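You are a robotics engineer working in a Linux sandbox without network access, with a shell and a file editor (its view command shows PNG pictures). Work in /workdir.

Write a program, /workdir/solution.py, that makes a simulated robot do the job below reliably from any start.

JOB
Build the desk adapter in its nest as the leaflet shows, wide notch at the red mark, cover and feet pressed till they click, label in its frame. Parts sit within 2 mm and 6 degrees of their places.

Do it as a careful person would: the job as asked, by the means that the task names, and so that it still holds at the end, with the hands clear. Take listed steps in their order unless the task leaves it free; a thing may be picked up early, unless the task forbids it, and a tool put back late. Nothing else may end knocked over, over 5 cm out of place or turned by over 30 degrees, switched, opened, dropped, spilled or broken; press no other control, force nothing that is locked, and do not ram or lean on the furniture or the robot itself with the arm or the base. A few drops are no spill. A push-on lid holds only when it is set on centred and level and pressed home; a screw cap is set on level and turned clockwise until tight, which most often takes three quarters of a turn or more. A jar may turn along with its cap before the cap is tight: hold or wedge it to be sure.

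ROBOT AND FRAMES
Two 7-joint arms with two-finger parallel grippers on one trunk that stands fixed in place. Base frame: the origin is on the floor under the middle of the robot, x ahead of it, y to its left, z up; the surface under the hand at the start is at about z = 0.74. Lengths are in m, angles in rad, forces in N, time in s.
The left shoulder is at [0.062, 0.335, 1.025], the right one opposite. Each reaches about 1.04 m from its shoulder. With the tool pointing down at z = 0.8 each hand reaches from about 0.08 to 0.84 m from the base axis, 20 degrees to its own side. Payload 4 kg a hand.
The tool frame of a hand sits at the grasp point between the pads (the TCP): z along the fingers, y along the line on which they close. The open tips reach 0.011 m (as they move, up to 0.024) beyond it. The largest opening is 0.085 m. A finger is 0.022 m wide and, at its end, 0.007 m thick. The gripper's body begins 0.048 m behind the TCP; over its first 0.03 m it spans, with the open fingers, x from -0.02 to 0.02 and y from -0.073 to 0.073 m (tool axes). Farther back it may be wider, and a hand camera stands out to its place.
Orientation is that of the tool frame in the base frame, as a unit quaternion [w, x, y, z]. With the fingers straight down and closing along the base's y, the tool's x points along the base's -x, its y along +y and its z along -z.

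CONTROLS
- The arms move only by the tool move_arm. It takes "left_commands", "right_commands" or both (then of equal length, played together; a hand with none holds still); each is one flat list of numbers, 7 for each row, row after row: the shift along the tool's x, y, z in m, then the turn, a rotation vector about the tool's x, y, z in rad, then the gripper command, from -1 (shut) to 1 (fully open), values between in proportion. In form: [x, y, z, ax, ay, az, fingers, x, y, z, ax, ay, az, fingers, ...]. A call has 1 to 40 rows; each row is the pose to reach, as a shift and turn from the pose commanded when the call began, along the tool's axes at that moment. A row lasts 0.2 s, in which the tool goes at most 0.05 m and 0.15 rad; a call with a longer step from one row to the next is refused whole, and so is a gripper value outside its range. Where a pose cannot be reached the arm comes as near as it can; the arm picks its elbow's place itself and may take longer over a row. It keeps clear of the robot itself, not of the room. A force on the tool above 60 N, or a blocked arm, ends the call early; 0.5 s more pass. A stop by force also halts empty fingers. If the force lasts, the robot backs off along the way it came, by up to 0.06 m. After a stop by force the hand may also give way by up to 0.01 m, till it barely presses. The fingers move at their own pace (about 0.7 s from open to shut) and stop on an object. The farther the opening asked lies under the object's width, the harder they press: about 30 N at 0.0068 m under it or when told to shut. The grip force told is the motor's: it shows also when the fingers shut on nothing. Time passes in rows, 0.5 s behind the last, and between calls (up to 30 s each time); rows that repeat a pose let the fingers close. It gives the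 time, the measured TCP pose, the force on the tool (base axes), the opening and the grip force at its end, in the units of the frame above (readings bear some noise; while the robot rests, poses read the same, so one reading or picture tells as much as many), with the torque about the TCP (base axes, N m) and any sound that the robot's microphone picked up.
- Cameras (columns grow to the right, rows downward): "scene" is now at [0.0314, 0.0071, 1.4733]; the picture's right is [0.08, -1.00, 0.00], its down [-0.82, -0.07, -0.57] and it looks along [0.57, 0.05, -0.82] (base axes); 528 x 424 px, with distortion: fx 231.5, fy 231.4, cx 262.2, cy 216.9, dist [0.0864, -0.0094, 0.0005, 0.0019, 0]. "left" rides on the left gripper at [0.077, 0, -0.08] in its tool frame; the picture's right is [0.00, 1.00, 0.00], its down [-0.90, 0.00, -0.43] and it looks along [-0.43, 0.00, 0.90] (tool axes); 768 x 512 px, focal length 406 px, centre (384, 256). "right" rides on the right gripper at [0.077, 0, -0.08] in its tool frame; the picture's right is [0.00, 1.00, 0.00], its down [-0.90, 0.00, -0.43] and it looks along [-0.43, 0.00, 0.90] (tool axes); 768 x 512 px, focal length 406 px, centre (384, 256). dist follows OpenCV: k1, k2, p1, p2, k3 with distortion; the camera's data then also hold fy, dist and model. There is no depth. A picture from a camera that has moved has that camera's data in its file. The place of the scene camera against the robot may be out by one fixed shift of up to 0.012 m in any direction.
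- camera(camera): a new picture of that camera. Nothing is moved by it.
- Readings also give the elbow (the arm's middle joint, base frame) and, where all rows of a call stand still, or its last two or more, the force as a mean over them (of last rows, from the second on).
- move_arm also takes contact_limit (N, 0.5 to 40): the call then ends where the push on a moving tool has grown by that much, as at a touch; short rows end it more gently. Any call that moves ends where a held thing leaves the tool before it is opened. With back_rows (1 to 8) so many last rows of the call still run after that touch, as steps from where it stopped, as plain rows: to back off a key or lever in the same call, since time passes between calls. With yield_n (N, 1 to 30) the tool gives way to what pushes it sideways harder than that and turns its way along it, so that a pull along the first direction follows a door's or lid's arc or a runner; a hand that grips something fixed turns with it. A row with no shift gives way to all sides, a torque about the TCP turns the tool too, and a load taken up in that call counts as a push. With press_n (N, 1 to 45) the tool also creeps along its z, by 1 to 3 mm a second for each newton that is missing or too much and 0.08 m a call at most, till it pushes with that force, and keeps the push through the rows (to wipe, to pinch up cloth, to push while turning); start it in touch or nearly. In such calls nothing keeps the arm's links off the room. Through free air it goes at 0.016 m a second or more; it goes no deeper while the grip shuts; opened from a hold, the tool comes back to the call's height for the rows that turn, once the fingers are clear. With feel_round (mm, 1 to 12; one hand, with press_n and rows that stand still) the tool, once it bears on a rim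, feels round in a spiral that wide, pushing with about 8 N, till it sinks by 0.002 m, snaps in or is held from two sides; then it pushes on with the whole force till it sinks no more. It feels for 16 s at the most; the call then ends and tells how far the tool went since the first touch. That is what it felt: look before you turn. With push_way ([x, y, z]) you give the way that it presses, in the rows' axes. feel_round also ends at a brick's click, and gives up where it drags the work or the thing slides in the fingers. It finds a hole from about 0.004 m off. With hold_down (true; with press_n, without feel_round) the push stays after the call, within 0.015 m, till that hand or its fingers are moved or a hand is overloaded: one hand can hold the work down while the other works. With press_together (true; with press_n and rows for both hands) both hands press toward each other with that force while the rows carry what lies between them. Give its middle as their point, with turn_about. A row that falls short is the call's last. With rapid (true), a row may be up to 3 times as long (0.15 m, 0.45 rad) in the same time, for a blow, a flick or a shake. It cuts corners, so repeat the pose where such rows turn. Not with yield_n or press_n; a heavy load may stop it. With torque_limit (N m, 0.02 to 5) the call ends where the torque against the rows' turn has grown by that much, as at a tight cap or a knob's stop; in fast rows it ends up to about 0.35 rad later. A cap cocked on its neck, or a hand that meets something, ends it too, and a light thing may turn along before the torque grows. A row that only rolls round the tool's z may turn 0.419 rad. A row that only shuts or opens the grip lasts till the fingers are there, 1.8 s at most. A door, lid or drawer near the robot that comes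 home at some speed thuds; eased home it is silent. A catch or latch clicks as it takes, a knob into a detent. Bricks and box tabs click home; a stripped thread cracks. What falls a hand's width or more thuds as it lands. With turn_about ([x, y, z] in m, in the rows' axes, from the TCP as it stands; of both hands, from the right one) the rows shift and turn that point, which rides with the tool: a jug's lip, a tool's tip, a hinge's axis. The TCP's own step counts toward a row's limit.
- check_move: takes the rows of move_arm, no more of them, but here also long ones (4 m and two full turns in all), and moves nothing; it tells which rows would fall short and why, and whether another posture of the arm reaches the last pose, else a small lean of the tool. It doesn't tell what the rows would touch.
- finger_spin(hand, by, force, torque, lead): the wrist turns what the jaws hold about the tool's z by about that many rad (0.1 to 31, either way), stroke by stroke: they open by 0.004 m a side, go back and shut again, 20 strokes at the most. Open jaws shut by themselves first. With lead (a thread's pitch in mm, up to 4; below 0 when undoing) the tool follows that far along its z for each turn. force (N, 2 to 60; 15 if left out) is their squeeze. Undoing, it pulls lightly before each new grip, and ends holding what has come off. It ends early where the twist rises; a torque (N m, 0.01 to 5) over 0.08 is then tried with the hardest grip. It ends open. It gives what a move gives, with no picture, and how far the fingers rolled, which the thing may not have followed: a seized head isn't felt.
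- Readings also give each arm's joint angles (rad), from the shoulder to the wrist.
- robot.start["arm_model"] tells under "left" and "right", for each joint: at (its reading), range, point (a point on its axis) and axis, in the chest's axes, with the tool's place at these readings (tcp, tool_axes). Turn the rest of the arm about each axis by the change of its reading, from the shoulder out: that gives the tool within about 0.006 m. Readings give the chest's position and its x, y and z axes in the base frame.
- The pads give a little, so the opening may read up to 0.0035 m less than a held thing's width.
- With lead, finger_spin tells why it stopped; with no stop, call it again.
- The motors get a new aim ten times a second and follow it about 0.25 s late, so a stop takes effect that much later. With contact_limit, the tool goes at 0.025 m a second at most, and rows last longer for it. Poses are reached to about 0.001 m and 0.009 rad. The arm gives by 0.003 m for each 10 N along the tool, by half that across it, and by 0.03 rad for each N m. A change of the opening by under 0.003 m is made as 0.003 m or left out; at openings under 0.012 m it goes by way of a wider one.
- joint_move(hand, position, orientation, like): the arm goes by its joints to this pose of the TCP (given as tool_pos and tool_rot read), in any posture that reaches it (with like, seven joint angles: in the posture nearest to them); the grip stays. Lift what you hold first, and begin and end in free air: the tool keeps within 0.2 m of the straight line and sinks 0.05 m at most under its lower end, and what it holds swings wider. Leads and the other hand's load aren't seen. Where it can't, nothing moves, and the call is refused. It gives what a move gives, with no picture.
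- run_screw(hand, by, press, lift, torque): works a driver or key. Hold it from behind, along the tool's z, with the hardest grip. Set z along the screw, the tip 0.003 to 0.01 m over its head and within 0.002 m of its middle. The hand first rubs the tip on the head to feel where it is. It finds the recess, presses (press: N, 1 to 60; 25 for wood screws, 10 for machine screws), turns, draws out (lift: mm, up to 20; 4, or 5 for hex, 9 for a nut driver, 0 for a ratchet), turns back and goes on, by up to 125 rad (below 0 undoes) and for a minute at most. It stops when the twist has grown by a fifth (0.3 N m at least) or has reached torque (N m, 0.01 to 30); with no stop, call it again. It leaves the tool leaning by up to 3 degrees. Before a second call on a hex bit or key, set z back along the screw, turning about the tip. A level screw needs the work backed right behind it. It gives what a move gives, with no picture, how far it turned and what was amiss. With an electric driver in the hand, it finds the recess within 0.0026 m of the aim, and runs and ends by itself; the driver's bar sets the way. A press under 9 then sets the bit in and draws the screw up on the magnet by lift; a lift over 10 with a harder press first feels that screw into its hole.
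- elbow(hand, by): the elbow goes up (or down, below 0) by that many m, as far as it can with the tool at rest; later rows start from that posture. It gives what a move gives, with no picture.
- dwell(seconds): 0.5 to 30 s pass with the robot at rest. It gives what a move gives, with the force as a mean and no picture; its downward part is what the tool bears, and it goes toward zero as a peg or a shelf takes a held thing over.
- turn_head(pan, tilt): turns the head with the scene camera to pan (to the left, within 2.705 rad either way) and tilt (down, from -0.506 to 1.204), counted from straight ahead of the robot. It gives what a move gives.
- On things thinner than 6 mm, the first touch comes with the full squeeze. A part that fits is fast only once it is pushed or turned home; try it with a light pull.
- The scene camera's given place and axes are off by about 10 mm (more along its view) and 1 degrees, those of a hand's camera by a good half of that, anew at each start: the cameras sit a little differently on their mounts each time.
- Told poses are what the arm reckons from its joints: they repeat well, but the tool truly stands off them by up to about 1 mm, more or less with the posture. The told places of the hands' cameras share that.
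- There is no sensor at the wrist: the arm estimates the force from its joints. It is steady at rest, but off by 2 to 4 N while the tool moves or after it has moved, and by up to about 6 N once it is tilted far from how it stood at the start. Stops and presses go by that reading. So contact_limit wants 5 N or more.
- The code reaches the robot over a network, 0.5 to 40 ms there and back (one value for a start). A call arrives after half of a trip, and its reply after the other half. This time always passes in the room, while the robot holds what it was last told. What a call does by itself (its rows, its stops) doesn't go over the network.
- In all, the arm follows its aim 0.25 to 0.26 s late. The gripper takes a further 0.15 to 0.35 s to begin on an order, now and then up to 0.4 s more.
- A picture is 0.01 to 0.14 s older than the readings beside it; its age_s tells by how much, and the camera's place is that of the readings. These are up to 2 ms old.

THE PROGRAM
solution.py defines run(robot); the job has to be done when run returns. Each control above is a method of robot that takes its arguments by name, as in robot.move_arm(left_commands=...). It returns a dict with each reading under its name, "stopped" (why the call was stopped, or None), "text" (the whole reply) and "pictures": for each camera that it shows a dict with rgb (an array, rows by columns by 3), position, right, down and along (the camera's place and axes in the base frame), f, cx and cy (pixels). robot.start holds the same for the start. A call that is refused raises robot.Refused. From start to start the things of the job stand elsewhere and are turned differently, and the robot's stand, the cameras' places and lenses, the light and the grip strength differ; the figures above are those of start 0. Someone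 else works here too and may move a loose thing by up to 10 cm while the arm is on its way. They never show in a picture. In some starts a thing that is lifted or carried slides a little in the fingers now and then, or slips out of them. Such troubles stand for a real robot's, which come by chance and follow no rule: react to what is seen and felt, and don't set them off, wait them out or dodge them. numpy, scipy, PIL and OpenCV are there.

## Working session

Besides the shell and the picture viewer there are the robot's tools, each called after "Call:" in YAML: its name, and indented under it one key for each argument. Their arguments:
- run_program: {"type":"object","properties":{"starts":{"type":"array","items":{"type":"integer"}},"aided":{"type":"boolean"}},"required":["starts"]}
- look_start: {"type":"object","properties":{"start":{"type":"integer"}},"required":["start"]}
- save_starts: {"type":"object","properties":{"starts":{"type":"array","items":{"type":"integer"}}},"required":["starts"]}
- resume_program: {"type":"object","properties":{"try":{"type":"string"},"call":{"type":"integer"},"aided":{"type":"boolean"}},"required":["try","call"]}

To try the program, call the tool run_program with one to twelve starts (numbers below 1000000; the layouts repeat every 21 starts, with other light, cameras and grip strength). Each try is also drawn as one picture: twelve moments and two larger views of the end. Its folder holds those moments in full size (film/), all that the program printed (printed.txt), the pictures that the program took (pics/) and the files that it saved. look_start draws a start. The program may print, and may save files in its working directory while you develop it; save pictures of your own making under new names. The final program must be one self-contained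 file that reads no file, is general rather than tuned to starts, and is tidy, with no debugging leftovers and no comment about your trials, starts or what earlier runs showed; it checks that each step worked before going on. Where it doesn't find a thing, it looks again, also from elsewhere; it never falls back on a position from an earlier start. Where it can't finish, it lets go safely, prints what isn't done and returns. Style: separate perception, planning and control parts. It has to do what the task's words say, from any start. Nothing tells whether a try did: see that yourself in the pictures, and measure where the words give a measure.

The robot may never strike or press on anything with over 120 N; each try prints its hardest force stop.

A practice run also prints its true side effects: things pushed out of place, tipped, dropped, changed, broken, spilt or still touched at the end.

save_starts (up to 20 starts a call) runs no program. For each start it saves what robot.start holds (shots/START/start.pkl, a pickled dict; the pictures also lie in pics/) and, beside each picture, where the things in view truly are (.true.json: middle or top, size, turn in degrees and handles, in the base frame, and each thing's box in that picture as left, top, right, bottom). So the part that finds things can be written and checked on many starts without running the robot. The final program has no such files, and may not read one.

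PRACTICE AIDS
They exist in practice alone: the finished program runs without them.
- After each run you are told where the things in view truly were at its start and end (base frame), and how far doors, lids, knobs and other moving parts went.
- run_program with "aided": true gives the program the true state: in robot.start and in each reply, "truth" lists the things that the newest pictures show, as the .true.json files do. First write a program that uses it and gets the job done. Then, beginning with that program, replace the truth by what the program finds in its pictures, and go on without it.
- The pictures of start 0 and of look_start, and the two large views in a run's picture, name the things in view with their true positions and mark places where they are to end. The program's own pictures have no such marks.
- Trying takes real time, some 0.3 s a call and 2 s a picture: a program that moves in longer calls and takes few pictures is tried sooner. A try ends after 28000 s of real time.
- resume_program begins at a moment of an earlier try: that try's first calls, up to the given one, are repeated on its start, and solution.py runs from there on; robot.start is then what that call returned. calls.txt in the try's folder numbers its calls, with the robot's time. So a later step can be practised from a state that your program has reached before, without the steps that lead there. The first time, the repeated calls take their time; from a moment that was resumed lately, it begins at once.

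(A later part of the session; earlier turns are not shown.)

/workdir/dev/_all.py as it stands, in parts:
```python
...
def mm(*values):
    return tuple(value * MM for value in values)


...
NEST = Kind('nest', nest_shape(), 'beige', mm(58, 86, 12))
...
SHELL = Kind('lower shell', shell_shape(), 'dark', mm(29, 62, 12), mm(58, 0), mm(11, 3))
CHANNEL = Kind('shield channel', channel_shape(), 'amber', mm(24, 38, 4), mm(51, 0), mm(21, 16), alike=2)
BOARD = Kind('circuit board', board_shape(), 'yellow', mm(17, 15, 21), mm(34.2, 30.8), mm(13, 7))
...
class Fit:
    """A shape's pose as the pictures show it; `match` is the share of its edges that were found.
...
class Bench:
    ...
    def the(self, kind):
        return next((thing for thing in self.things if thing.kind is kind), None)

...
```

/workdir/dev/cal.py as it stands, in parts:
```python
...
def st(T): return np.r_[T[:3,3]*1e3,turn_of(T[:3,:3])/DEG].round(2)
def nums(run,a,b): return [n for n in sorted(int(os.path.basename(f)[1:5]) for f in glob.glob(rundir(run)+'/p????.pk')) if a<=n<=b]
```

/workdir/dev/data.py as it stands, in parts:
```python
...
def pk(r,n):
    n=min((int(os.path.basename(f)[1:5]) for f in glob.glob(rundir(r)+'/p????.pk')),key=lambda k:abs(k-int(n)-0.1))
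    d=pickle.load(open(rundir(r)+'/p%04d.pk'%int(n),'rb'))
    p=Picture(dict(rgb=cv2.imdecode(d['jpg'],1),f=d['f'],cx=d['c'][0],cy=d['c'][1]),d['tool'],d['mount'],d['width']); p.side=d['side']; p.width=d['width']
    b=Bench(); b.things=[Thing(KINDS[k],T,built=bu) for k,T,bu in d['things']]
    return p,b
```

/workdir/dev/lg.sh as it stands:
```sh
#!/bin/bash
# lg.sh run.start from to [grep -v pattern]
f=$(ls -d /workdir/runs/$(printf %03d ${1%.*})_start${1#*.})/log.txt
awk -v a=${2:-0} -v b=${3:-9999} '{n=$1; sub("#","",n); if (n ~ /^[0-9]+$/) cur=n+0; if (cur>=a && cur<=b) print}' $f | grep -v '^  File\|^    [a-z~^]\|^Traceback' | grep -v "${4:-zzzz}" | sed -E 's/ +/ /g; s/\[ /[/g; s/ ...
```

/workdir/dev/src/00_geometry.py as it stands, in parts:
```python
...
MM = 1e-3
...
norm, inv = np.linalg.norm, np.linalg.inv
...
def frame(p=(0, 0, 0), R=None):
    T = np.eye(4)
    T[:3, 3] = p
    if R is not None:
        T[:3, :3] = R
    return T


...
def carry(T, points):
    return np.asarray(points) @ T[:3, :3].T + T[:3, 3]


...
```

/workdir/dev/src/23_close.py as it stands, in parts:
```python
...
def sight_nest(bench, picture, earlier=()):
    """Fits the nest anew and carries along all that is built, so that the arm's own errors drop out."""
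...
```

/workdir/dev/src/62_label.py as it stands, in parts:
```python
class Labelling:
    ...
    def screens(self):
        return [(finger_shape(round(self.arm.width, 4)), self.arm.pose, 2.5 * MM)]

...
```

```bash
cd /workdir/dev; W=170 ./lg.sh 25.17 0 9999 'probe\|miss\|touch\|mount\|held m' | awk '/STEP 5/{p=1} p||/TANG|False|SLIP|RAKE/' | grep -v 'set_in True click False' | head -50; for s in 4 11 20; do echo == $s;  W=150 ./lg.sh 25.$s 0 9999 'probe\|miss\|touch\|mount\|held m' | grep 'False\|SLIP\|ASIDE\|relay\|RAKE\|L \|TANG\|STEP' | grep -v 'set_in True click False'; done
```

```text
 24 67 SLIP shell [495.9 -55.2 785.5] y17 t2 s0.8 m0.11
 147 242 === STEP 5 thermal pad
 149 244 close True pad [725.3 150.7 757.6] y5 t0 s0.9 m1.00
 149 244 plan ('left', 'final', 'lean 0/-0 roll -0 head -90 open 16')
 156 251 pick True w 24.1 pad [725.1 150.9 772.7] y5 t0 s0.9 m1.00
 166 262 set_in False click False
 166 262 ASIDE
 174 278 close True pad [481.3 14.1 739.5] y1 t0 s0.8 m1.00
 174 278 plan ('RAKE', 'left', array([0.47, 0.02, 0.7]), array([0.38, 0.03, 0.7]))
 182 314 ABOUT False pad [483.5 13.7 758.1] y1 t0 s0.7 m1.00
 184 316 close True pad [486.9 13.1 758.0] y0 t0 s0.7 m1.00
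 184 316 plan ('left', 'final', 'lean -0/0 roll -0 head -90 open 16')
 191 324 pick False w 23.1 pad [490.5 12.7 758.0] y1 t0 s0.7 m1.00
 204 343 survey nest [659.7 34.2 739.6] y-90 t0 s0.8 m0.24; feeder [520.6 307.2 739.6] y-12 t0 s0.6 m0.04; cover [456.7 90.1 739.2] y-75 t0 s0.8 m0.00; can [796.5 -64.3 7
 210 350 ABOUT False pad [481.0 17.8 758.0] y1 t0 s0.6 m1.00
 210 350 close False pad [488.1 6.8 757.8] y2 t0 s0.3 m1.00
 212 352 close True pad [486.2 17.7 757.9] y1 t0 s0.7 m1.00
 212 352 plan ('left', 'final', 'lean 0/0 roll -0 head -90 open 16')
 220 365 pick False w 23.1 pad [490.2 13.4 757.8] y1 t0 s0.7 m1.00
 222 367 close True pad [489.6 12.8 757.8] y0 t0 s0.7 m1.00
 222 367 plan ('left', 'final', 'lean 0/0 roll -0 head -90 open 16')
 229 376 pick False w 22.7 pad [489.9 12.7 757.8] y1 t0 s0.7 m1.00
 231 377 close True pad [487.6 12.9 757.8] y0 t0 s0.7 m1.00
 231 377 plan ('left', 'final', 'lean 0/0 roll -0 head -90 open 16')
 239 386 pick False w 23.1 pad [492.2 12.8 757.8] y-0 t0 s0.7 m1.00
 241 388 close True pad [488. 12.8 757.8] y1 t0 s0.7 m1.00
 241 388 plan ('left', 'final', 'lean 0/0 roll -0 head -90 open 16')
 248 396 pick False w 22.7 pad [490.8 12.9 757.8] y0 t0 s0.7 m1.00
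 259 412 survey nest [659.7 34.2 739.6] y-90 t0 s0.8 m0.24; feeder [520.6 307.2 739.6] y-12 t0 s0.6 m0.04; can [796.5 -64.3 740.1] y-166 t0 s0.9 m0.13; foot [731.2 -110.8
 261 417 close True pad [489.4 13.1 757.6] y0 t0 s0.7 m1.00
 261 417 plan ('left', 'final', 'lean 0/0 roll -0 head -90 open 16')
 269 431 pick False w 23.1 pad [489.7 12.7 757.6] y0 t0 s0.7 m1.00
 271 433 close True pad [487.7 12.7 757.5] y0 t0 s0.7 m1.00
 271 433 plan ('left', 'final', 'lean 0/0 roll -0 head -90 open 16')
 279 442 pick False w 23.1 pad [492.1 12.8 757.5] y1 t0 s0.7 m1.00
 281 443 close True pad [487.6 12.7 757.5] y1 t0 s0.7 m1.00
 281 443 plan ('left', 'final', 'lean 0/0 roll -0 head -90 open 16')
 288 451 pick False w 22.7 pad [492.2 13.1 757.6] y1 t0 s0.7 m1.00
 290 453 close True pad [487.5 12.7 757.6] y1 t0 s0.7 m1.00
 290 453 plan ('left', 'final', 'lean 0/0 roll -0 head -90 open 16')
 297 462 pick False w 22.7 pad [490.4 12.9 757.6] y0 t0 s0.7 m1.00
 310 480 survey nest [659.7 34.2 739.6] y-90 t0 s0.8 m0.24; feeder [523.7 306.4 739.3] y-13 t0 s0.6 m0.04; can [796.5 -64.3 740.1] y-166 t0 s0.9 m0.13; foot [731.2 -110.8
 314 488 close True pad [482.9 13.9 739.8] y0 t0 s0.9 m1.00
 314 488 plan ('RAKE', 'left', array([0.47, 0.02, 0.7]), array([0.38, 0.03, 0.7]))
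 325 530 ABOUT False pad [474.5 7.1 758.1] y1 t0 s0.6 m1.00
Stopped: the thermal pad could not be set in. Not done: thermal pad, shield can, cover, rubber foot, rubber foot, rubber foot, rubber foot, label.
== 4
 14 25 === STEP 0 lower shell
 33 75 === STEP 1 shield channel
 61 123 inspect False [0.4 -1.8 -0.0 -0.0 -0.0 -0.2] m0.9 free [0.4 -1.9 -0.1 -0.1 -0.0 -0.2] m0.9 tint 0.25/43
 63 126 === STEP 2 circuit board
 90 163 === STEP 3 output block
 110 190 === STEP 4 inlet
 114 200 TANGLED right [0.3 -0.4 1.2] [-0.428, 1.051, -1.147, 1.536, 0.857, 1.203, 1.426]
 116 202 TANGLED right [0.4 -0.4 1.2] [-0.415, 1.1, -1.101, 1.56, 0.902, 1.138, 1.419]
 117 203 TANGLED right [0.4 -0.4 1.2] [-0.414, 1.131, -1.105, 1.56, 0.935, 1.133, 1.401]
 118 205 TANGLED right [0.4 -0.4 1.2] [-0.417, 1.134, -1.108, 1.557, 0.934, 1.129, 1.408]
 120 206 TANGLED right [0.4 -0.4 1.2] [-0.422, 1.112, -1.124, 1.55, 0.909, 1.154, 1.417]
 130 220 === STEP 5 thermal pad
 172 262 set_in False click False
 172 262 ASIDE
 197 298 === STEP 6 shield can
 219 331 === STEP 7 cover
 251 376 === STEP 8 rubber foot
 271 403 === STEP 9 rubber foot
 291 433 === STEP 10 rubber foot
 312 464 === STEP 11 rubber foot
 314 468 plan ('left', 'relay', 'lean 10/10 roll 0 head -0 open 16')
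 331 501 plan ('left', 'relay', 'lean 50/-40 roll 0 head 90 open 16')
 332 511 TANGLED left [0.0 -0.0 1.1] [1.665, 1.227, 1.012, 1.452, -0.105, 0.993, -1.735]
 334 513 TANGLED left [0.0 -0.0 1.1] [1.662, 1.276, 0.988, 1.459, -0.122, 0.941, -1.756]
 335 514 TANGLED left [0.0 -0.0 1.1] [1.656, 1.307, 0.974, 1.452, -0.134, 0.925, -1.7]
 336 516 TANGLED left [0.0 -0.0 1.1] [1.656, 1.306, 0.974, 1.452, -0.134, 0.927, -1.7]
 338 517 TANGLED left [0.0 -0.0 1.1] [1.66, 1.281, 0.984, 1.457, -0.124, 0.941, -1.759]
 350 542 plan ('left', 'relay', 'lean 20/-28 roll -0 head -0 open 16')
 381 596 TANGLED right [0.4 -0.2 1.2] [0.29, 1.049, -1.035, 1.491, 1.054, 1.299, 0.559]
 425 683 L take True [411.5 353.7 825.2] [0.1 0.8 -0. 0.0 -0.0 -0.3]
 434 697 L down True lead [-1.8 -0. -0.] at [-1.8 0.3 0.9 0.2 0.0 -0.1]
 438 702 L pin [-1.8 0.6 0.] F [-6.4 3.1 19.4]
 447 711 L down True lead [-0.8 -0.4 -0.] at [-0.5 -0.3 0.5 -0.0 0.3 -0.1]
 451 717 L pin [-0.3 -0.0 -0.] F [-5.9 4.1 19.4]
 462 745 PRESS False
 467 753 PRESS False
 472 761 PRESS False
== 11
 14 25 === STEP 0 lower shell
 34 75 === STEP 1 shield channel
 61 122 inspect False [0.3 -2.1 -0.1 -0. -0.0 -0.3] m0.8 free [0.4 -2.1 -0.2 -0.0 -0.3 -0.3] m0.8 tint 0.28/43
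 63 125 === STEP 2 circuit board
 90 174 inspect False [1.2 -1.7 -0.0 0.0 0.0 0.1] m0.6 free [1.4 -1.5 0.4 0.9 0.1 -0.1] m0.7 tint 0.96/29
 92 176 inspect False [1.2 -1.7 0.0 0.1 -0.0 0.1] m0.7 free [1.3 -1.5 0.1 0.6 0.0 0.0] m0.7 tint 0.88/29
 94 181 inspect False [1.3 -1.7 0.1 0.2 -0.0 0.1] m0.7 free [1.3 -1.6 0.1 0.5 0.0 0.1] m0.7 tint 1.00/29
 122 228 === STEP 3 output block
 142 253 === STEP 4 inlet
 163 281 === STEP 5 thermal pad
 204 316 set_in False click False
 204 316 ASIDE
 236 359 === STEP 6 shield can
 261 388 === STEP 7 cover
 295 460 set_in False click False
 295 460 ASIDE
 336 549 set_in False click False
 336 549 ASIDE
 376 616 === STEP 8 rubber foot
 396 645 === STEP 9 rubber foot
 416 671 === STEP 10 rubber foot
 436 704 === STEP 11 rubber foot
 438 706 plan ('left', 'relay', 'lean 50/-40 roll -0 head 90 open 16')
 441 720 TANGLED left [0.3 0.5 1.2] [-0.754, 1.124, -0.836, 2.105, 0.286, -0.269, 0.958]
 442 721 TANGLED left [0.3 0.6 1.1] [-0.759, 1.182, -0.824, 2.089, 0.321, -0.283, 0.977]
 443 722 TANGLED left [0.3 0.6 1.1] [-0.756, 1.18, -0.822, 2.093, 0.319, -0.288, 0.977]
 444 724 TANGLED left [0.3 0.6 1.1] [-0.756, 1.183, -0.82, 2.094, 0.323, -0.297, 0.981]
 446 726 TANGLED left [0.3 0.6 1.2] [-0.763, 1.147, -0.84, 2.103, 0.312, -0.274, 0.965]
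 458 747 plan ('left', 'relay', 'lean 20/-28 roll -0 head 0 open 16')
 508 831 L take True [459.1 390.4 827.6] [-0.4 0.4 -0.0 0.0 -0.0 -1.1]
 517 845 L down True lead [-1.8 -0. -0.] at [-1.8 0.1 0.1 -0.1 -0.0 0.1]
 521 850 L pin [-1.8 0.3 -0.] F [-5. 2.5 20.7]
 530 859 L down True lead [-0.9 -0.2 -0.] at [-0.7 -0.1 -0.0 0.4 0.3 -0.]
 534 865 L pin [-0.5 0.1 -0.] F [-3.9 1.7 19.8]
 545 893 PRESS False
 550 901 PRESS False
 555 909 PRESS False
== 20
 14 25 === STEP 0 lower shell
 34 80 === STEP 1 shield channel
 64 150 set_in False click False
 64 150 ASIDE
 90 188 set_in False click False
 90 188 ASIDE
 123 242 inspect False [0.0 -2.0 -0.1 -0.0 -0.0 -0.7] m0.9 free [0.0 -2.1 -0.3 -0.1 -0.0 -0.7] m0.9 tint 0.45/43
 125 246 === STEP 2 circuit board
 155 301 === STEP 3 output block
 174 326 === STEP 4 inlet
 193 350 === STEP 5 thermal pad
 235 391 set_in False click False
 235 391 ASIDE
 250 417 pick False w 22.7 pad [470.3 20.9 743.0] y90 t0 s0.8 m1.00
 260 429 pick False w 23.1 pad [470.0 20.5 742.4] y91 t0 s0.7 m1.00
 283 466 pick False w 22.7 pad [469.9 20.1 741.4] y91 t0 s0.8 m1.00
 292 477 pick False w 22.7 pad [466.7 20.1 740.8] y95 t0 s0.8 m1.00
 324 530 === STEP 6 shield can
 328 540 TANGLED right [0.2 -0.5 1.3] [-0.723, 0.883, -1.175, 1.976, 0.988, 1.021, 0.567]
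 330 541 TANGLED right [0.3 -0.5 1.2] [-0.691, 0.934, -1.121, 2.002, 1.068, 0.972, 0.504]
 331 543 TANGLED right [0.3 -0.5 1.2] [-0.668, 0.963, -1.068, 2.016, 1.126, 0.923, 0.461]
 332 544 TANGLED right [0.3 -0.5 1.2] [-0.67, 0.963, -1.068, 2.018, 1.129, 0.922, 0.464]
 334 546 TANGLED right [0.3 -0.5 1.2] [-0.688, 0.935, -1.098, 2.011, 1.087, 0.946, 0.496]
 345 562 === STEP 7 cover
 370 598 === STEP 8 rubber foot
 376 610 TANGLED right [0.4 -0.2 1.2] [0.3, 1.031, -0.976, 1.604, 0.951, 1.051, 0.066]
 392 646 === STEP 9 rubber foot
 413 678 === STEP 10 rubber foot
 433 708 === STEP 11 rubber foot
 435 710 plan ('left', 'relay', 'lean 50/-40 roll 0 head 45 open 16')
 443 730 SLIP foot [588.8 64.5 763.4] y-137 t180 s0.7 m0.06
 450 745 plan ('left', 'relay', 'lean 50/-40 roll 0 head 45 open 16')
 451 760 TANGLED left [0.3 0.4 1.2] [-0.415, 1.079, -0.918, 2.096, -0.194, -0.414, 1.194]
 453 762 TANGLED left [0.4 0.4 1.2] [-0.401, 1.164, -0.89, 2.093, -0.143, -0.478, 1.199]
 454 764 TANGLED left [0.4 0.4 1.1] [-0.398, 1.216, -0.874, 2.084, -0.106, -0.506, 1.204]
 455 764 TANGLED left [0.4 0.4 1.1] [-0.391, 1.211, -0.873, 2.086, -0.119, -0.515, 1.197]
 456 766 TANGLED left [0.4 0.4 1.1] [-0.387, 1.21, -0.871, 2.089, -0.119, -0.522, 1.194]
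 458 768 TANGLED left [0.4 0.4 1.1] [-0.386, 1.171, -0.878, 2.094, -0.136, -0.501, 1.182]
 470 789 plan ('left', 'relay', 'lean 20/-28 roll -0 head 45 open 16')
 531 895 L take True [477.7 268.4 825.1] [0.3 -0.7 -0.0 0.1 -0.0 0.7]
 540 909 L down True lead [-1.8 -0. -0.] at [-2.1 0.1 0.9 -0.1 0.2 0.1]
 544 915 L pin [-1.8 0.6 0.] F [-4.3 4.7 20.1]
 553 923 L down True lead [-0.8 -0.4 -0.] at [-0.6 -0.2 0.2 0.4 0.1 0.1]
 557 929 L pin False F [-3.1 5.8 20.4]
 566 938 L down True lead [-0.8 -0.4 -0.] at [-1.0 -0.0 -0.7 0.0 -0.1 -0.1]
 570 944 L pin [-0.8 -0.0 -0.] F [-4. 6.4 20.1]
 581 975 PRESS False
 586 983 PRESS False
 591 991 PRESS False
```

```bash
cd /workdir/dev; W=150 ./lg.sh 25.20 42 125 'close\|plan\|held m\|touch'; W=150 ./lg.sh 25.11 43 63 'close\|plan\|held m\|touch'
```

```text
 44 98 pick True w 50.8 channel [711.1 -191.7 754.7] y157 t0 s0.7 m1.00
 46 102 miss [0.9 0.4 30.0 0.1 0.2 -0.1] lag [0.3 0.6 0.3] k0.82
 48 104 miss [0.5 0.0 22.3 -0.3 -0.2 -0.2] lag [0.2 0.9 0.0] k0.88
 #49 {'contact_limit': 7}  touch
 49 107 probe False F [-0.6 -1.5 4.] end [0.7 -0.2 4.1]
 50 107 SLID m0.8 [0.1 -0.0 -0.2 -0.0 1.2 -0.0] marks 65
 50 107 miss [-0.4 1.9 2.8 1.5 -0.2 0.2] lag [-0.1 -0.1 -0.3] k0.39
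 52 109 miss [0.5 0.4 5.5 1.4 -0.2 0.3] lag [1.2 1.0 0.1] k0.97
 54 110 miss [-0.3 0.7 7.3 -0.3 0.1 -0.1] lag [0.2 0.7 -0.3] k0.98
 #55 {'contact_limit': 7}  touch
 55 111 probe False F [0.5 0. 2.] end [0.3 0.3 4.8]
 56 111 miss [-1.0 1.1 3.1 0.2 0.0 -0.2] lag [-0.0 0.0 -0.4] k0.51
 58 129 SLID m0.8 [-0.4 -0. -1.5 0.1 2.4 -0.0] marks 32
 58 129 miss [-0.8 1.9 1.6 2.7 -0.0 0.0] lag [-0.1 0.0 0.2] k0.35
 60 146 SLID m0.8 [-0.5 0.0 -1.0 0.0 0.3 -0.0] marks 66
 60 146 miss [-0.9 0.4 1.6 3.0 -0.0 -0.8] lag [-0.1 0.1 -0.2] k0.22
 62 147 miss [-1.1 0.4 1.6 2.9 -0.0 -0.5] lag [-0.0 -0.0 2.6] k0.97
 64 150 set_in False click False
 64 150 ASIDE
 #68 {'contact_limit': 5}  touch
 68 158 probe False F [-0.7 -1.6 2.] end [-0.6 0.7 2.6]
 77 172 probe True F [0.1 -0.8 -1.] end [0.8 0.3 0.7]
 80 176 pick True w 50.8 channel [355.4 -61.4 755.2] y-0 t0 s0.8 m1.00
 82 179 miss [-0.6 -0.4 29.5 -0.0 -0.0 0.1] lag [-0.2 -0.1 -0.2] k0.95
 84 180 miss [0.4 0.3 22.2 -0.0 -0.0 0.1] lag [-0.5 0.1 -0.2] k0.97
 85 184 probe False F [-0.5 0.3 3.7] end [1.3 -0.1 4.7]
 86 184 miss [0.4 1.2 2.5 0.4 -0.2 0.1] lag [0.0 0.2 -0.1] k0.52
 88 185 SLID m0.8 [-0.0 -0.0 -0.4 0.1 1. -0.0] marks 32
 88 185 miss [0.2 1.3 2.9 1.3 -0.1 0.1] lag [0.1 0.0 3.1] k0.23
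 90 188 set_in False click False
 90 188 ASIDE
 92 192 SLID m0.8 [0.1 0.0 4.7 -0.3 -0.4 0.0] marks 66
 94 195 probe True F [0.2 0.9 0.1] end [0.4 0.3 0.7]
 102 204 probe True F [0. -0.6 -2.] end [-0.6 1.1 0.4]
 105 208 pick True w 51.1 channel [355.2 -60.4 755.3] y-0 t0 s0.8 m1.00
 107 211 miss [0.3 0.3 30.1 -0.0 0.0 0.0] lag [0.0 0.2 -0.2] k0.80
 109 212 miss [-0.2 -0.8 22. -0.0 0.0 0.0] lag [0.7 0.2 -0.3] k0.80
 #110 {'contact_limit': 7}  touch
 110 215 probe False F [0.5 0.6 -0.4] end [0.1 -0.4 16.7]
 111 215 miss [0.5 0.9 14.6 0.0 -0.3 0.] lag [-0.3 -0.1 -0.2] k0.76
 113 216 miss [0.3 0.1 17.5 -0.0 -0.2 -0.] lag [0.3 -0.1 -0.3] k0.79
 115 217 miss [-0.6 -0.2 17.3 -0.0 0.2 -0.0] lag [0.6 -0.4 0.3] k0.79
 #116 {'contact_limit': 7}  touch
 116 220 probe False F [0.3 -0.3 -0.4] end [0.2 -0.5 5.2]
 117 220 miss [0.9 1.0 3.3 0.6 -0.1 -0.0] lag [0.0 -0.4 0.1] k0.77
 119 237 miss [0.2 -2.5 -1.5 -0.4 -0.0 -1.0] lag [-0. 0.1 -0.1] k0.50
 121 241 set_in True click False
 123 242 inspect False [0.0 -2.0 -0.1 -0.0 -0.0 -0.7] m0.9 free [0.0 -2.1 -0.3 -0.1 -0.0 -0.7] m0.9 tint 0.45/43
 125 246 inspect True [0.0 -1.6 0.1 0.0 0.1 -0.7] m0.8 free [-0.0 -1.6 0.1 0.0 0.4 -0.7] m0.8 tint 1.00/29
 125 246 === STEP 2 circuit board
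 43 87 pick True w 51.2 channel [472.9 163.8 754.6] y173 t0 s0.7 m1.00
 45 91 miss [0.7 -0.5 29.9 -0.0 0.1 -0.3] lag [0.4 0.8 0.2] k0.82
 47 92 miss [-0.3 0.2 22.4 -0.0 0.1 0.1] lag [0.4 0.3 -0.2] k0.88
 #48 {'contact_limit': 7}  touch
 48 96 probe False F [-0.2 1.2 -0.7] end [-0.3 -0.5 5.4]
 49 96 miss [-0.2 0.5 3.6 0.3 -0.1 0.2] lag [-0.1 -0.1 -0.2] k0.83
 51 96 miss [-0.2 -0.3 6.2 -0.1 -0.2 0.2] lag [0.3 -0.2 -0.1] k0.76
 53 98 miss [0.3 0.5 6.7 0.2 0.3 0.2] lag [-0.0 0.2 0.3] k0.73
 #54 {'contact_limit': 7}  touch
 54 100 probe False F [0.1 0.7 -2.5] end [0.5 -0.3 4.0]
 55 100 SLID m0.8 [-0.0 0.0 -0.4 -0.0 1.7 -0.] marks 66
 55 100 miss [0.2 1.3 2.6 2.1 -0.0 -0.0] lag [0.1 0.0 -0.3] k0.35
 57 117 miss [0.4 -2.0 -1.1 1.0 0.1 -0.6] lag [0.3 -0.0 0.2] k0.73
 59 120 set_in True click False
 61 122 inspect False [0.3 -2.1 -0.1 -0. -0.0 -0.3] m0.8 free [0.4 -2.1 -0.2 -0.0 -0.3 -0.3] m0.8 tint 0.28/43
 63 125 inspect True [0.3 -1.6 -0.0 -0.0 0.0 -0.2] m0.8 free [0.3 -1.6 -0.0 -0.0 0.1 -0.2] m0.8 tint 1.00/29
 63 125 === STEP 2 circuit board
```

```bash
cd /workdir/dev; cat > t12.py <<'EOF'
from cal import *
def rel(p,b,kind,slack=(1.5*MM,1.5*MM,0.02*MM,1e-4,1e-4,0.02),at=None):
    t=b.the(kind); N=b.the(NEST); T=t.T if at is None else N.T@frame(mm(*at))
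    f=Fit(kind.shape,T,[p],slack,(5,3,2),[(s,T,1.5*MM) for s,T,_ in b.screens(t)])
    return f,st(inv(N.T)@f.T)
if __name__=='__main__':
  r=sys.argv[1]
  for n in nums(r,int(sys.argv[2]),int(sys.argv[3])):
    p,b=pk(r,n); N=b.the(NEST)
    if not N or norm((p.eye-N.T[:3,3])[:2])>0.16 or not b.the(SHELL) or norm(b.the(SHELL).T[:2,3]-N.T[:2,3])>0.01: continue
    bel=st(inv(N.T)@b.the(SHELL).T); ok=[sight_nest(b,p) for _ in range(2)]
    f,s=rel(p,b,SHELL,at=(0,0,12))
    ex=''
    for k,at in((CHANNEL,(0,0,15)),(BOARD,(0,0,19))):
        if b.the(k) and b.the(k).built:
            g,u=rel(p,b,k,at=at); ex+=' %s %s m%.2f'%(k.name[-5:],u[[0,1,5]].round(1),g.match)
    print(n,p.side[0],'eye',(carry(inv(N.T),p.eye)*1e3).round(),ok[1],'bel',bel[[0,1,2]].round(1),'shell',s[[0,1,5]].round(1),'m%.2f/%d'%(f.match,len(f.shares)),ex)
EOF
python t12.py 25.11 25 290
```

```text
26 l eye [  5.  73. 135.] True bel [ 0.6 -0.5 37.8] shell [ 0.3 -0.7  0.1] m0.10/991 
28 l eye [  3.  74. 126.] True bel [-0.1  0.4 28.2] shell [ 0.4 -0.1  1.1] m0.10/980 
30 l eye [  3.  74. 109.] True bel [ 0.2  0.1 11.2] shell [ 0.3  0.4 -0. ] m0.63/855 
34 l eye [  3.  74. 157.] True bel [ 0.3  0.3 11.6] shell [ 0.3  0.6 -0. ] m0.79/991 
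36 l eye [-24. -86. 167.] True bel [ 0.3  0.5 11.6] shell [0.1 0.8 0.1] m0.74/184 
38 l eye [  44. -151.  162.] True bel [ 0.3  0.5 11.6] shell [ 0.4  0.7 -0.2] m0.60/407 
42 l eye [  44. -150.  112.] True bel [ 0.3  0.5 11.6] shell [ 0.3  0.9 -0. ] m0.61/148 
45 l eye [  5.  73. 157.] True bel [ 0.3  0.5 11.6] shell [0.4 0.5 0. ] m0.62/397 
47 l eye [  3.  74. 150.] True bel [ 0.3  0.5 11.6] shell [ 0.3  0.5 -0. ] m0.61/444 
49 l eye [  3.  74. 131.] True bel [ 0.3  0.5 11.6] shell [ 0.3  0.6 -0. ] m0.66/528 
51 l eye [  2.  74. 133.] True bel [ 0.3  0.5 11.6] shell [ 0.3  0.5 -0. ] m0.64/489 
53 l eye [  4.  74. 134.] True bel [ 0.3  0.5 11.6] shell [0.7 0.5 0. ] m0.65/489 
55 l eye [  4.  74. 130.] True bel [ 0.3  0.5 11.6] shell [0.5 0.6 0. ] m0.70/561 
57 l eye [  5.  72. 125.] True bel [ 0.3  0.5 11.6] shell [ 0.5 -0.8  0. ] m0.59/604 
61 l eye [  6.  71. 168.] True bel [ 0.3  0.5 11.6] shell [ 0.6 -0.7  0. ] m0.75/672 
63 l eye [-80.   2. 169.] True bel [ 0.3  0.5 11.6] shell [ 0.5 -0.6 -0. ] m0.66/647 
67 l eye [  32. -142.  157.] True bel [ 0.3  0.5 11.6] shell [0. 0. 0.] m0.00/0  annel [0. 0. 0.] m0.00
71 l eye [  30. -144.  109.] True bel [ 0.3  0.5 11.6] shell [ 0. -0.  0.] m0.00/0  annel [ 0. -0.  0.] m0.00
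74 l eye [ 74.  -2. 160.] True bel [ 0.3  0.5 11.6] shell [ 0.5 -0.6  0. ] m0.75/361  annel [ 0.4 -1.  -0.6] m0.90
76 l eye [ 74.  -3. 153.] True bel [ 0.3  0.5 11.6] shell [ 0.6 -0.6  0. ] m0.73/353  annel [ 0.4 -0.9 -0.5] m0.90
78 l eye [ 74.  -2. 146.] True bel [ 0.3  0.5 11.6] shell [ 0.5 -0.5  0. ] m0.75/376  annel [ 0.3 -0.6 -0.6] m0.86
80 l eye [ 73.  -3. 148.] True bel [ 0.3  0.5 11.6] shell [ 0.5 -0.5  0. ] m0.75/370  annel [ 0.3 -0.6 -0.6] m0.90
82 l eye [ 74.  -2. 149.] True bel [ 0.3  0.5 11.6] shell [ 0.5 -0.5  0. ] m0.75/364  annel [ 0.4 -0.7 -0.6] m0.88
84 l eye [ 75.  -2. 130.] True bel [ 0.3  0.5 11.6] shell [ 0.5 -0.4  0. ] m0.78/444  annel [ 0.3 -0.5 -0.5] m0.91
86 l eye [ 76.  -1. 124.] True bel [ 0.3  0.5 11.6] shell [ 0.6 -0.6  0.1] m0.75/430  annel [ 0.6 -1.   0.3] m0.89
90 l eye [ 82.  -5. 170.] True bel [ 0.3  0.5 11.6] shell [ 0.6 -0.6  0. ] m0.80/533  annel [ 0.8 -1.1 -0. ] m0.93
92 l eye [  2.  79. 169.] True bel [ 0.3  0.5 11.6] shell [ 0.6 -0.6 -0. ] m0.76/441  annel [ 1.  -1.2  0.1] m0.80
94 l eye [-79.   2. 171.] True bel [ 0.3  0.5 11.6] shell [ 0.6 -0.6 -0. ] m0.77/530  annel [ 1.1 -1.1  0.1] m0.75
96 l eye [-49.   3. 185.] True bel [ 0.3  0.5 11.6] shell [ 0.6 -0.7  0. ] m0.82/586  annel [ 1.2 -1.1 -0. ] m0.73
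99 l eye [ 75.  -5. 174.] True bel [ 0.3  0.5 11.6] shell [ 0.5 -0.6  0. ] m0.81/512  annel [ 0.8 -1.2 -0.1] m0.91
103 l eye [ 75.  -5. 125.] True bel [ 0.3  0.5 11.6] shell [ 0.6 -0.6  0. ] m0.75/423  annel [ 0.7 -1.2 -0. ] m0.87
106 l eye [ 74.  -3. 160.] True bel [ 0.3  0.5 11.6] shell [ 0.5 -0.7  0. ] m0.73/352  annel [ 0.8 -1.2 -0.1] m0.89
108 l eye [ 74.  -3. 153.] True bel [ 0.3  0.5 11.6] shell [ 0.6 -0.7  0.1] m0.74/355  annel [ 0.8 -1.2 -0.1] m0.86
110 l eye [ 74.  -4. 130.] True bel [ 0.3  0.5 11.6] shell [ 0.6 -0.4 -0. ] m0.78/447  annel [ 0.4 -0.9 -0.5] m0.89
112 l eye [ 74.  -4. 132.] True bel [ 0.3  0.5 11.6] shell [ 0.6 -0.4  0. ] m0.79/423  annel [ 0.5 -0.9 -0.6] m0.86
114 l eye [ 74.  -4. 134.] True bel [ 0.3  0.5 11.6] shell [ 0.6 -0.5  0. ] m0.78/409  annel [ 0.5 -0.9 -0.4] m0.87
116 l eye [ 75.  -3. 130.] True bel [ 0.3  0.5 11.6] shell [ 0.6 -0.3 -0. ] m0.78/440  annel [ 0.4 -0.9 -0.4] m0.87
118 l eye [ 75.  -5. 124.] True bel [ 0.3  0.5 11.6] shell [ 0.5 -0.6 -0. ] m0.75/447  annel [ 0.6 -0.3  0.1] m0.87
122 l eye [ 75.  -5. 169.] True bel [ 0.3  0.5 11.6] shell [ 0.5 -0.6  0. ] m0.81/535  annel [ 0.6 -0.3  0.2] m0.91
134 r eye [ -2.  28. 170.] True bel [ 0.3  0.5 11.6] shell [ 0.7 -0.4 -0. ] m0.90/221  annel [ 1.  -0.4  0.2] m0.88 board [ 0.9 -1.1 -0.3] m0.66
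136 r eye [ -2.  27. 165.] True bel [ 0.3  0.5 11.6] shell [ 0.6 -0.4 -0.1] m0.87/184  annel [ 1.  -0.4  0.2] m0.89 board [ 0.9 -1.1 -0.3] m0.66
138 r eye [ -2.  28. 141.] True bel [ 0.3  0.5 11.6] shell [ 0.5  1.  -0.2] m0.83/81  annel [0.9 0.6 0.1] m0.84 board [ 0.7  0.1 -0.2] m0.69
142 r eye [ -2.  28. 189.] True bel [ 0.3  0.5 11.6] shell [ 0.5  0.8 -0.1] m0.81/263  annel [0.7 0.8 0.2] m0.82 board [ 0.7  0.1 -0.2] m0.71
155 l eye [  4. 111. 166.] True bel [ 0.3  0.5 11.6] shell [ 0.3  0.4 -0.1] m0.71/230  annel [-0.2  0.3 -0.2] m0.67 board [ 0.7  0.3 -0.4] m0.65
157 l eye [  4. 114. 160.] True bel [ 0.3  0.5 11.6] shell [0.5 0.4 0.1] m0.65/179  annel [0.9 0.2 0.2] m0.97 board [ 0.8  0.4 -0.5] m0.65
159 l eye [  4. 113. 137.] True bel [ 0.3  0.5 11.6] shell [0.5 0.6 0.1] m0.78/59  annel [ 0.  0. -0.] m0.00 board [ 0.8  0.4 -0.6] m0.77
163 l eye [  4. 114. 186.] True bel [ 0.3  0.5 11.6] shell [0.5 0.6 0. ] m0.83/326  annel [ 0.8 -0.2  0.2] m0.87 board [ 0.8  0.1 -0.3] m0.75
174 l eye [ 75.  -5. 152.] True bel [ 0.3  0.5 11.6] shell [ 0.4  0.6 -0. ] m0.74/309  annel [0.5 0.8 0. ] m0.92 board [ 0.8  0.  -0.2] m0.63
176 l eye [ 75.  -5. 144.] True bel [ 0.3  0.5 11.6] shell [ 0.4  0.6 -0. ] m0.73/301  annel [0.4 0.9 0.1] m0.87 board [ 0.8  0.1 -0.2] m0.56
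178 l eye [ 73.  -4. 139.] True bel [ 0.3  0.5 11.6] shell [ 0.4  0.6 -0. ] m0.71/301  annel [0.5 0.9 0.1] m0.93 board [ 1.1  0.6 -0.1] m0.61
180 l eye [ 73.  -5. 142.] True bel [ 0.3  0.5 11.6] shell [ 0.4  0.6 -0. ] m0.74/303  annel [0.4 0.9 0.1] m0.91 board [ 1.   0.5 -0.2] m0.57
182 l eye [ 73.  -6. 141.] True bel [ 0.3  0.5 11.6] shell [ 0.4  0.6 -0. ] m0.75/300  annel [0.5 0.8 0.1] m0.90 board [ 1.   0.5 -0.2] m0.58
184 l eye [ 74.  -5. 138.] True bel [ 0.3  0.5 11.6] shell [ 0.4  0.6 -0. ] m0.70/300  annel [0.5 0.9 0.1] m0.90 board [1.2 1.2 0. ] m0.66
186 l eye [ 74.  -6. 142.] True bel [ 0.3  0.5 11.6] shell [ 0.4  0.6 -0. ] m0.73/301  annel [0.5 0.9 0. ] m0.90 board [1.2 1.1 0.1] m0.62
188 l eye [ 75.  -5. 140.] True bel [ 0.3  0.5 11.6] shell [ 0.4  0.6 -0. ] m0.73/300  annel [0.5 0.8 0. ] m0.91 board [1.2 1.1 0. ] m0.60
190 l eye [ 73.  -5. 138.] True bel [ 0.3  0.5 11.6] shell [ 0.4  0.7 -0. ] m0.71/300  annel [0.5 0.9 0.1] m0.90 board [1.4 1.2 0. ] m0.64
192 l eye [ 74.  -6. 140.] True bel [ 0.3  0.5 11.6] shell [ 0.4  0.6 -0. ] m0.73/301  annel [0.5 0.9 0.1] m0.91 board [ 1.3  1.  -0. ] m0.59
194 l eye [ 74.  -6. 141.] True bel [ 0.3  0.5 11.6] shell [ 0.4  0.7 -0. ] m0.73/301  annel [0.5 0.8 0. ] m0.91 board [ 1.3  1.1 -0.1] m0.59
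196 l eye [ 74.  -5. 138.] True bel [ 0.3  0.5 11.6] shell [ 0.4  0.7 -0. ] m0.74/299  annel [0.5 0.9 0.1] m0.91 board [1.4 1.2 0.1] m0.66
198 l eye [ 74.  -5. 141.] True bel [ 0.3  0.5 11.6] shell [ 0.5  0.7 -0. ] m0.74/301  annel [0.5 0.9 0. ] m0.90 board [1.3 1.2 0.1] m0.62
200 l eye [ 73.  -5. 141.] True bel [ 0.3  0.5 11.6] shell [ 0.4  0.6 -0. ] m0.73/300  annel [0.5 0.9 0.1] m0.88 board [ 1.3  1.1 -0. ] m0.60
202 l eye [ 74.  -5. 138.] True bel [ 0.3  0.5 11.6] shell [ 0.5  0.6 -0. ] m0.71/299  annel [0.5 0.8 0. ] m0.91 board [1.4 1.2 0. ] m0.63
214 l eye [  63. -146.  127.] False bel [ 0.3  0.5 11.6] shell [ 0.  0. -0.] m0.00/0  annel [ 0.  0. -0.] m0.00 board [ 0.  0. -0.] m0.00
218 l eye [  62. -146.   79.] False bel [ 0.3  0.5 11.6] shell [ 0.  0. -0.] m0.00/0  annel [ 0.  0. -0.] m0.00 board [ 0.  0. -0.] m0.00
222 l eye [ 96.  -5. 134.] True bel [ 0.3  0.5 11.6] shell [ 0.5  0.6 -0. ] m0.75/274  annel [0.4 0.9 0. ] m0.81 board [ 1.4  1.  -0.2] m0.66
224 l eye [ 96.  -5. 126.] True bel [ 0.3  0.5 11.6] shell [ 0.6  0.7 -0.1] m0.76/264  annel [ 0.5  1.  -0.1] m0.81 board [ 1.5  1.2 -0.2] m0.69
226 l eye [ 96.  -5. 119.] True bel [ 0.3  0.5 11.6] shell [ 0.6  0.7 -0.1] m0.76/250  annel [ 0.4  1.  -0.1] m0.86 board [ 1.7  1.2 -0.2] m0.59
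228 l eye [ 96.  -6. 122.] True bel [ 0.3  0.5 11.6] shell [ 0.5  0.6 -0. ] m0.75/255  annel [ 0.4  1.  -0. ] m0.85 board [ 1.6  1.1 -0.2] m0.65
230 l eye [ 99.  -6. 121.] True bel [ 0.3  0.5 11.6] shell [ 0.5  0.6 -0. ] m0.73/252  annel [0.3 1.  0. ] m0.86 board [ 1.5  1.1 -0.2] m0.67
232 l eye [ 98.  -5. 119.] True bel [ 0.3  0.5 11.6] shell [ 0.6  0.7 -0. ] m0.75/250  annel [ 0.5  1.  -0.1] m0.88 board [ 1.7  1.2 -0.1] m0.57
236 l eye [ 98.  -6. 167.] True bel [ 0.3  0.5 11.6] shell [ 0.5  0.6 -0. ] m0.80/294  annel [0.5 0.9 0.1] m0.86 board [1.4 1.1 0. ] m0.65
247 l eye [-58.   2. 176.] True bel [ 0.3  0.5 11.6] shell [ 0.6  0.7 -0. ] m0.77/364  annel [1.1 0.8 0.1] m0.94 board [1.1 1.3 0.3] m0.65
249 l eye [-58.   1. 169.] True bel [ 0.3  0.5 11.6] shell [ 0.5  0.7 -0. ] m0.76/356  annel [1.1 0.8 0.2] m0.93 board [1.  1.3 0.2] m0.63
251 l eye [-59.   2. 158.] True bel [ 0.3  0.5 11.6] shell [ 0.3 -0.5 -0.1] m0.79/328  annel [ 0.9 -0.2  0.1] m0.92 board [ 0.8 -1.1  0.1] m0.69
253 l eye [-59.   2. 162.] True bel [ 0.3  0.5 11.6] shell [ 0.3 -0.6 -0.1] m0.78/332  annel [ 0.9 -0.3  0.1] m0.94 board [ 0.7 -1.1  0.2] m0.64
255 l eye [-59.   2. 161.] True bel [ 0.3  0.5 11.6] shell [ 0.4 -0.6 -0.1] m0.76/331  annel [ 0.9 -0.3 -0. ] m0.89 board [ 0.7 -1.   0.2] m0.67
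257 l eye [-59.   2. 139.] True bel [ 0.3  0.5 11.6] shell [ 0.4 -0.5 -0.1] m0.70/247  annel [ 0.9 -0.3  0.1] m0.90 board [ 0.7 -1.   0.5] m0.61
261 l eye [-59.   2. 187.] True bel [ 0.3  0.5 11.6] shell [ 0.3 -0.5 -0.1] m0.81/383  annel [ 0.8 -0.1  0.1] m0.80 board [ 1.  -1.2  0. ] m0.71
265 l eye [-153.   37.  121.] True bel [ 0.3  0.5 11.6] shell [-0.2 -0.1 -0.4] m0.27/45  annel [0.4 0.2 0. ] m0.89 board [ 0.4 -0.5  0. ] m0.82
270 l eye [-119.  -49.  150.] True bel [ 0.3  0.5 11.6] shell [ 0.3 -0.1  0.1] m0.50/56  annel [ 0. -0. -0.] m0.00 board [ 0.  0. -0.] m0.00
274 l eye [-123.  -48.  102.] True bel [ 0.3  0.5 11.6] shell [-0.  0. -0.] m0.00/0  annel [-0. -0. -0.] m0.00 board [ 0. -0. -0.] m0.00
277 l eye [  4.  73. 158.] True bel [ 0.3  0.5 11.6] shell [ 0.4  0.9 -0.8] m0.62/30  annel [ 0.  0. -0.] m0.00 board [ 0.  0. -0.] m0.00
279 l eye [  3.  74. 151.] True bel [ 0.3  0.5 11.6] shell [0. 0. 0.] m0.00/0  annel [0. 0. 0.] m0.00 board [0. 0. 0.] m0.00
281 l eye [  4.  74. 137.] True bel [ 0.3  0.5 11.6] shell [-0.  0.  0.] m0.00/0  annel [-0.  0.  0.] m0.00 board [ 0. -0.  0.] m0.00
283 l eye [  4.  74. 140.] True bel [ 0.3  0.5 11.6] shell [0. 0. 0.] m0.00/0  annel [0. 0. 0.] m0.00 board [ 0. -0.  0.] m0.00
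285 l eye [  4.  72. 141.] True bel [ 0.3  0.5 11.6] shell [-0.  0.  0.] m0.00/0  annel [-0.  0.  0.] m0.00 board [-0.  0.  0.] m0.00
287 l eye [  4.  74. 137.] True bel [ 0.3  0.5 11.6] shell [ 0.  0. -0.] m0.00/0  annel [ 0.  0. -0.] m0.00 board [ 0.  0. -0.] m0.00
289 l eye [  4.  77. 132.] True bel [ 0.3  0.5 11.6] shell [ 0.  0. -0.] m0.00/0  annel [ 0.  0. -0.] m0.00 board [ 0.  0. -0.] m0.00
```

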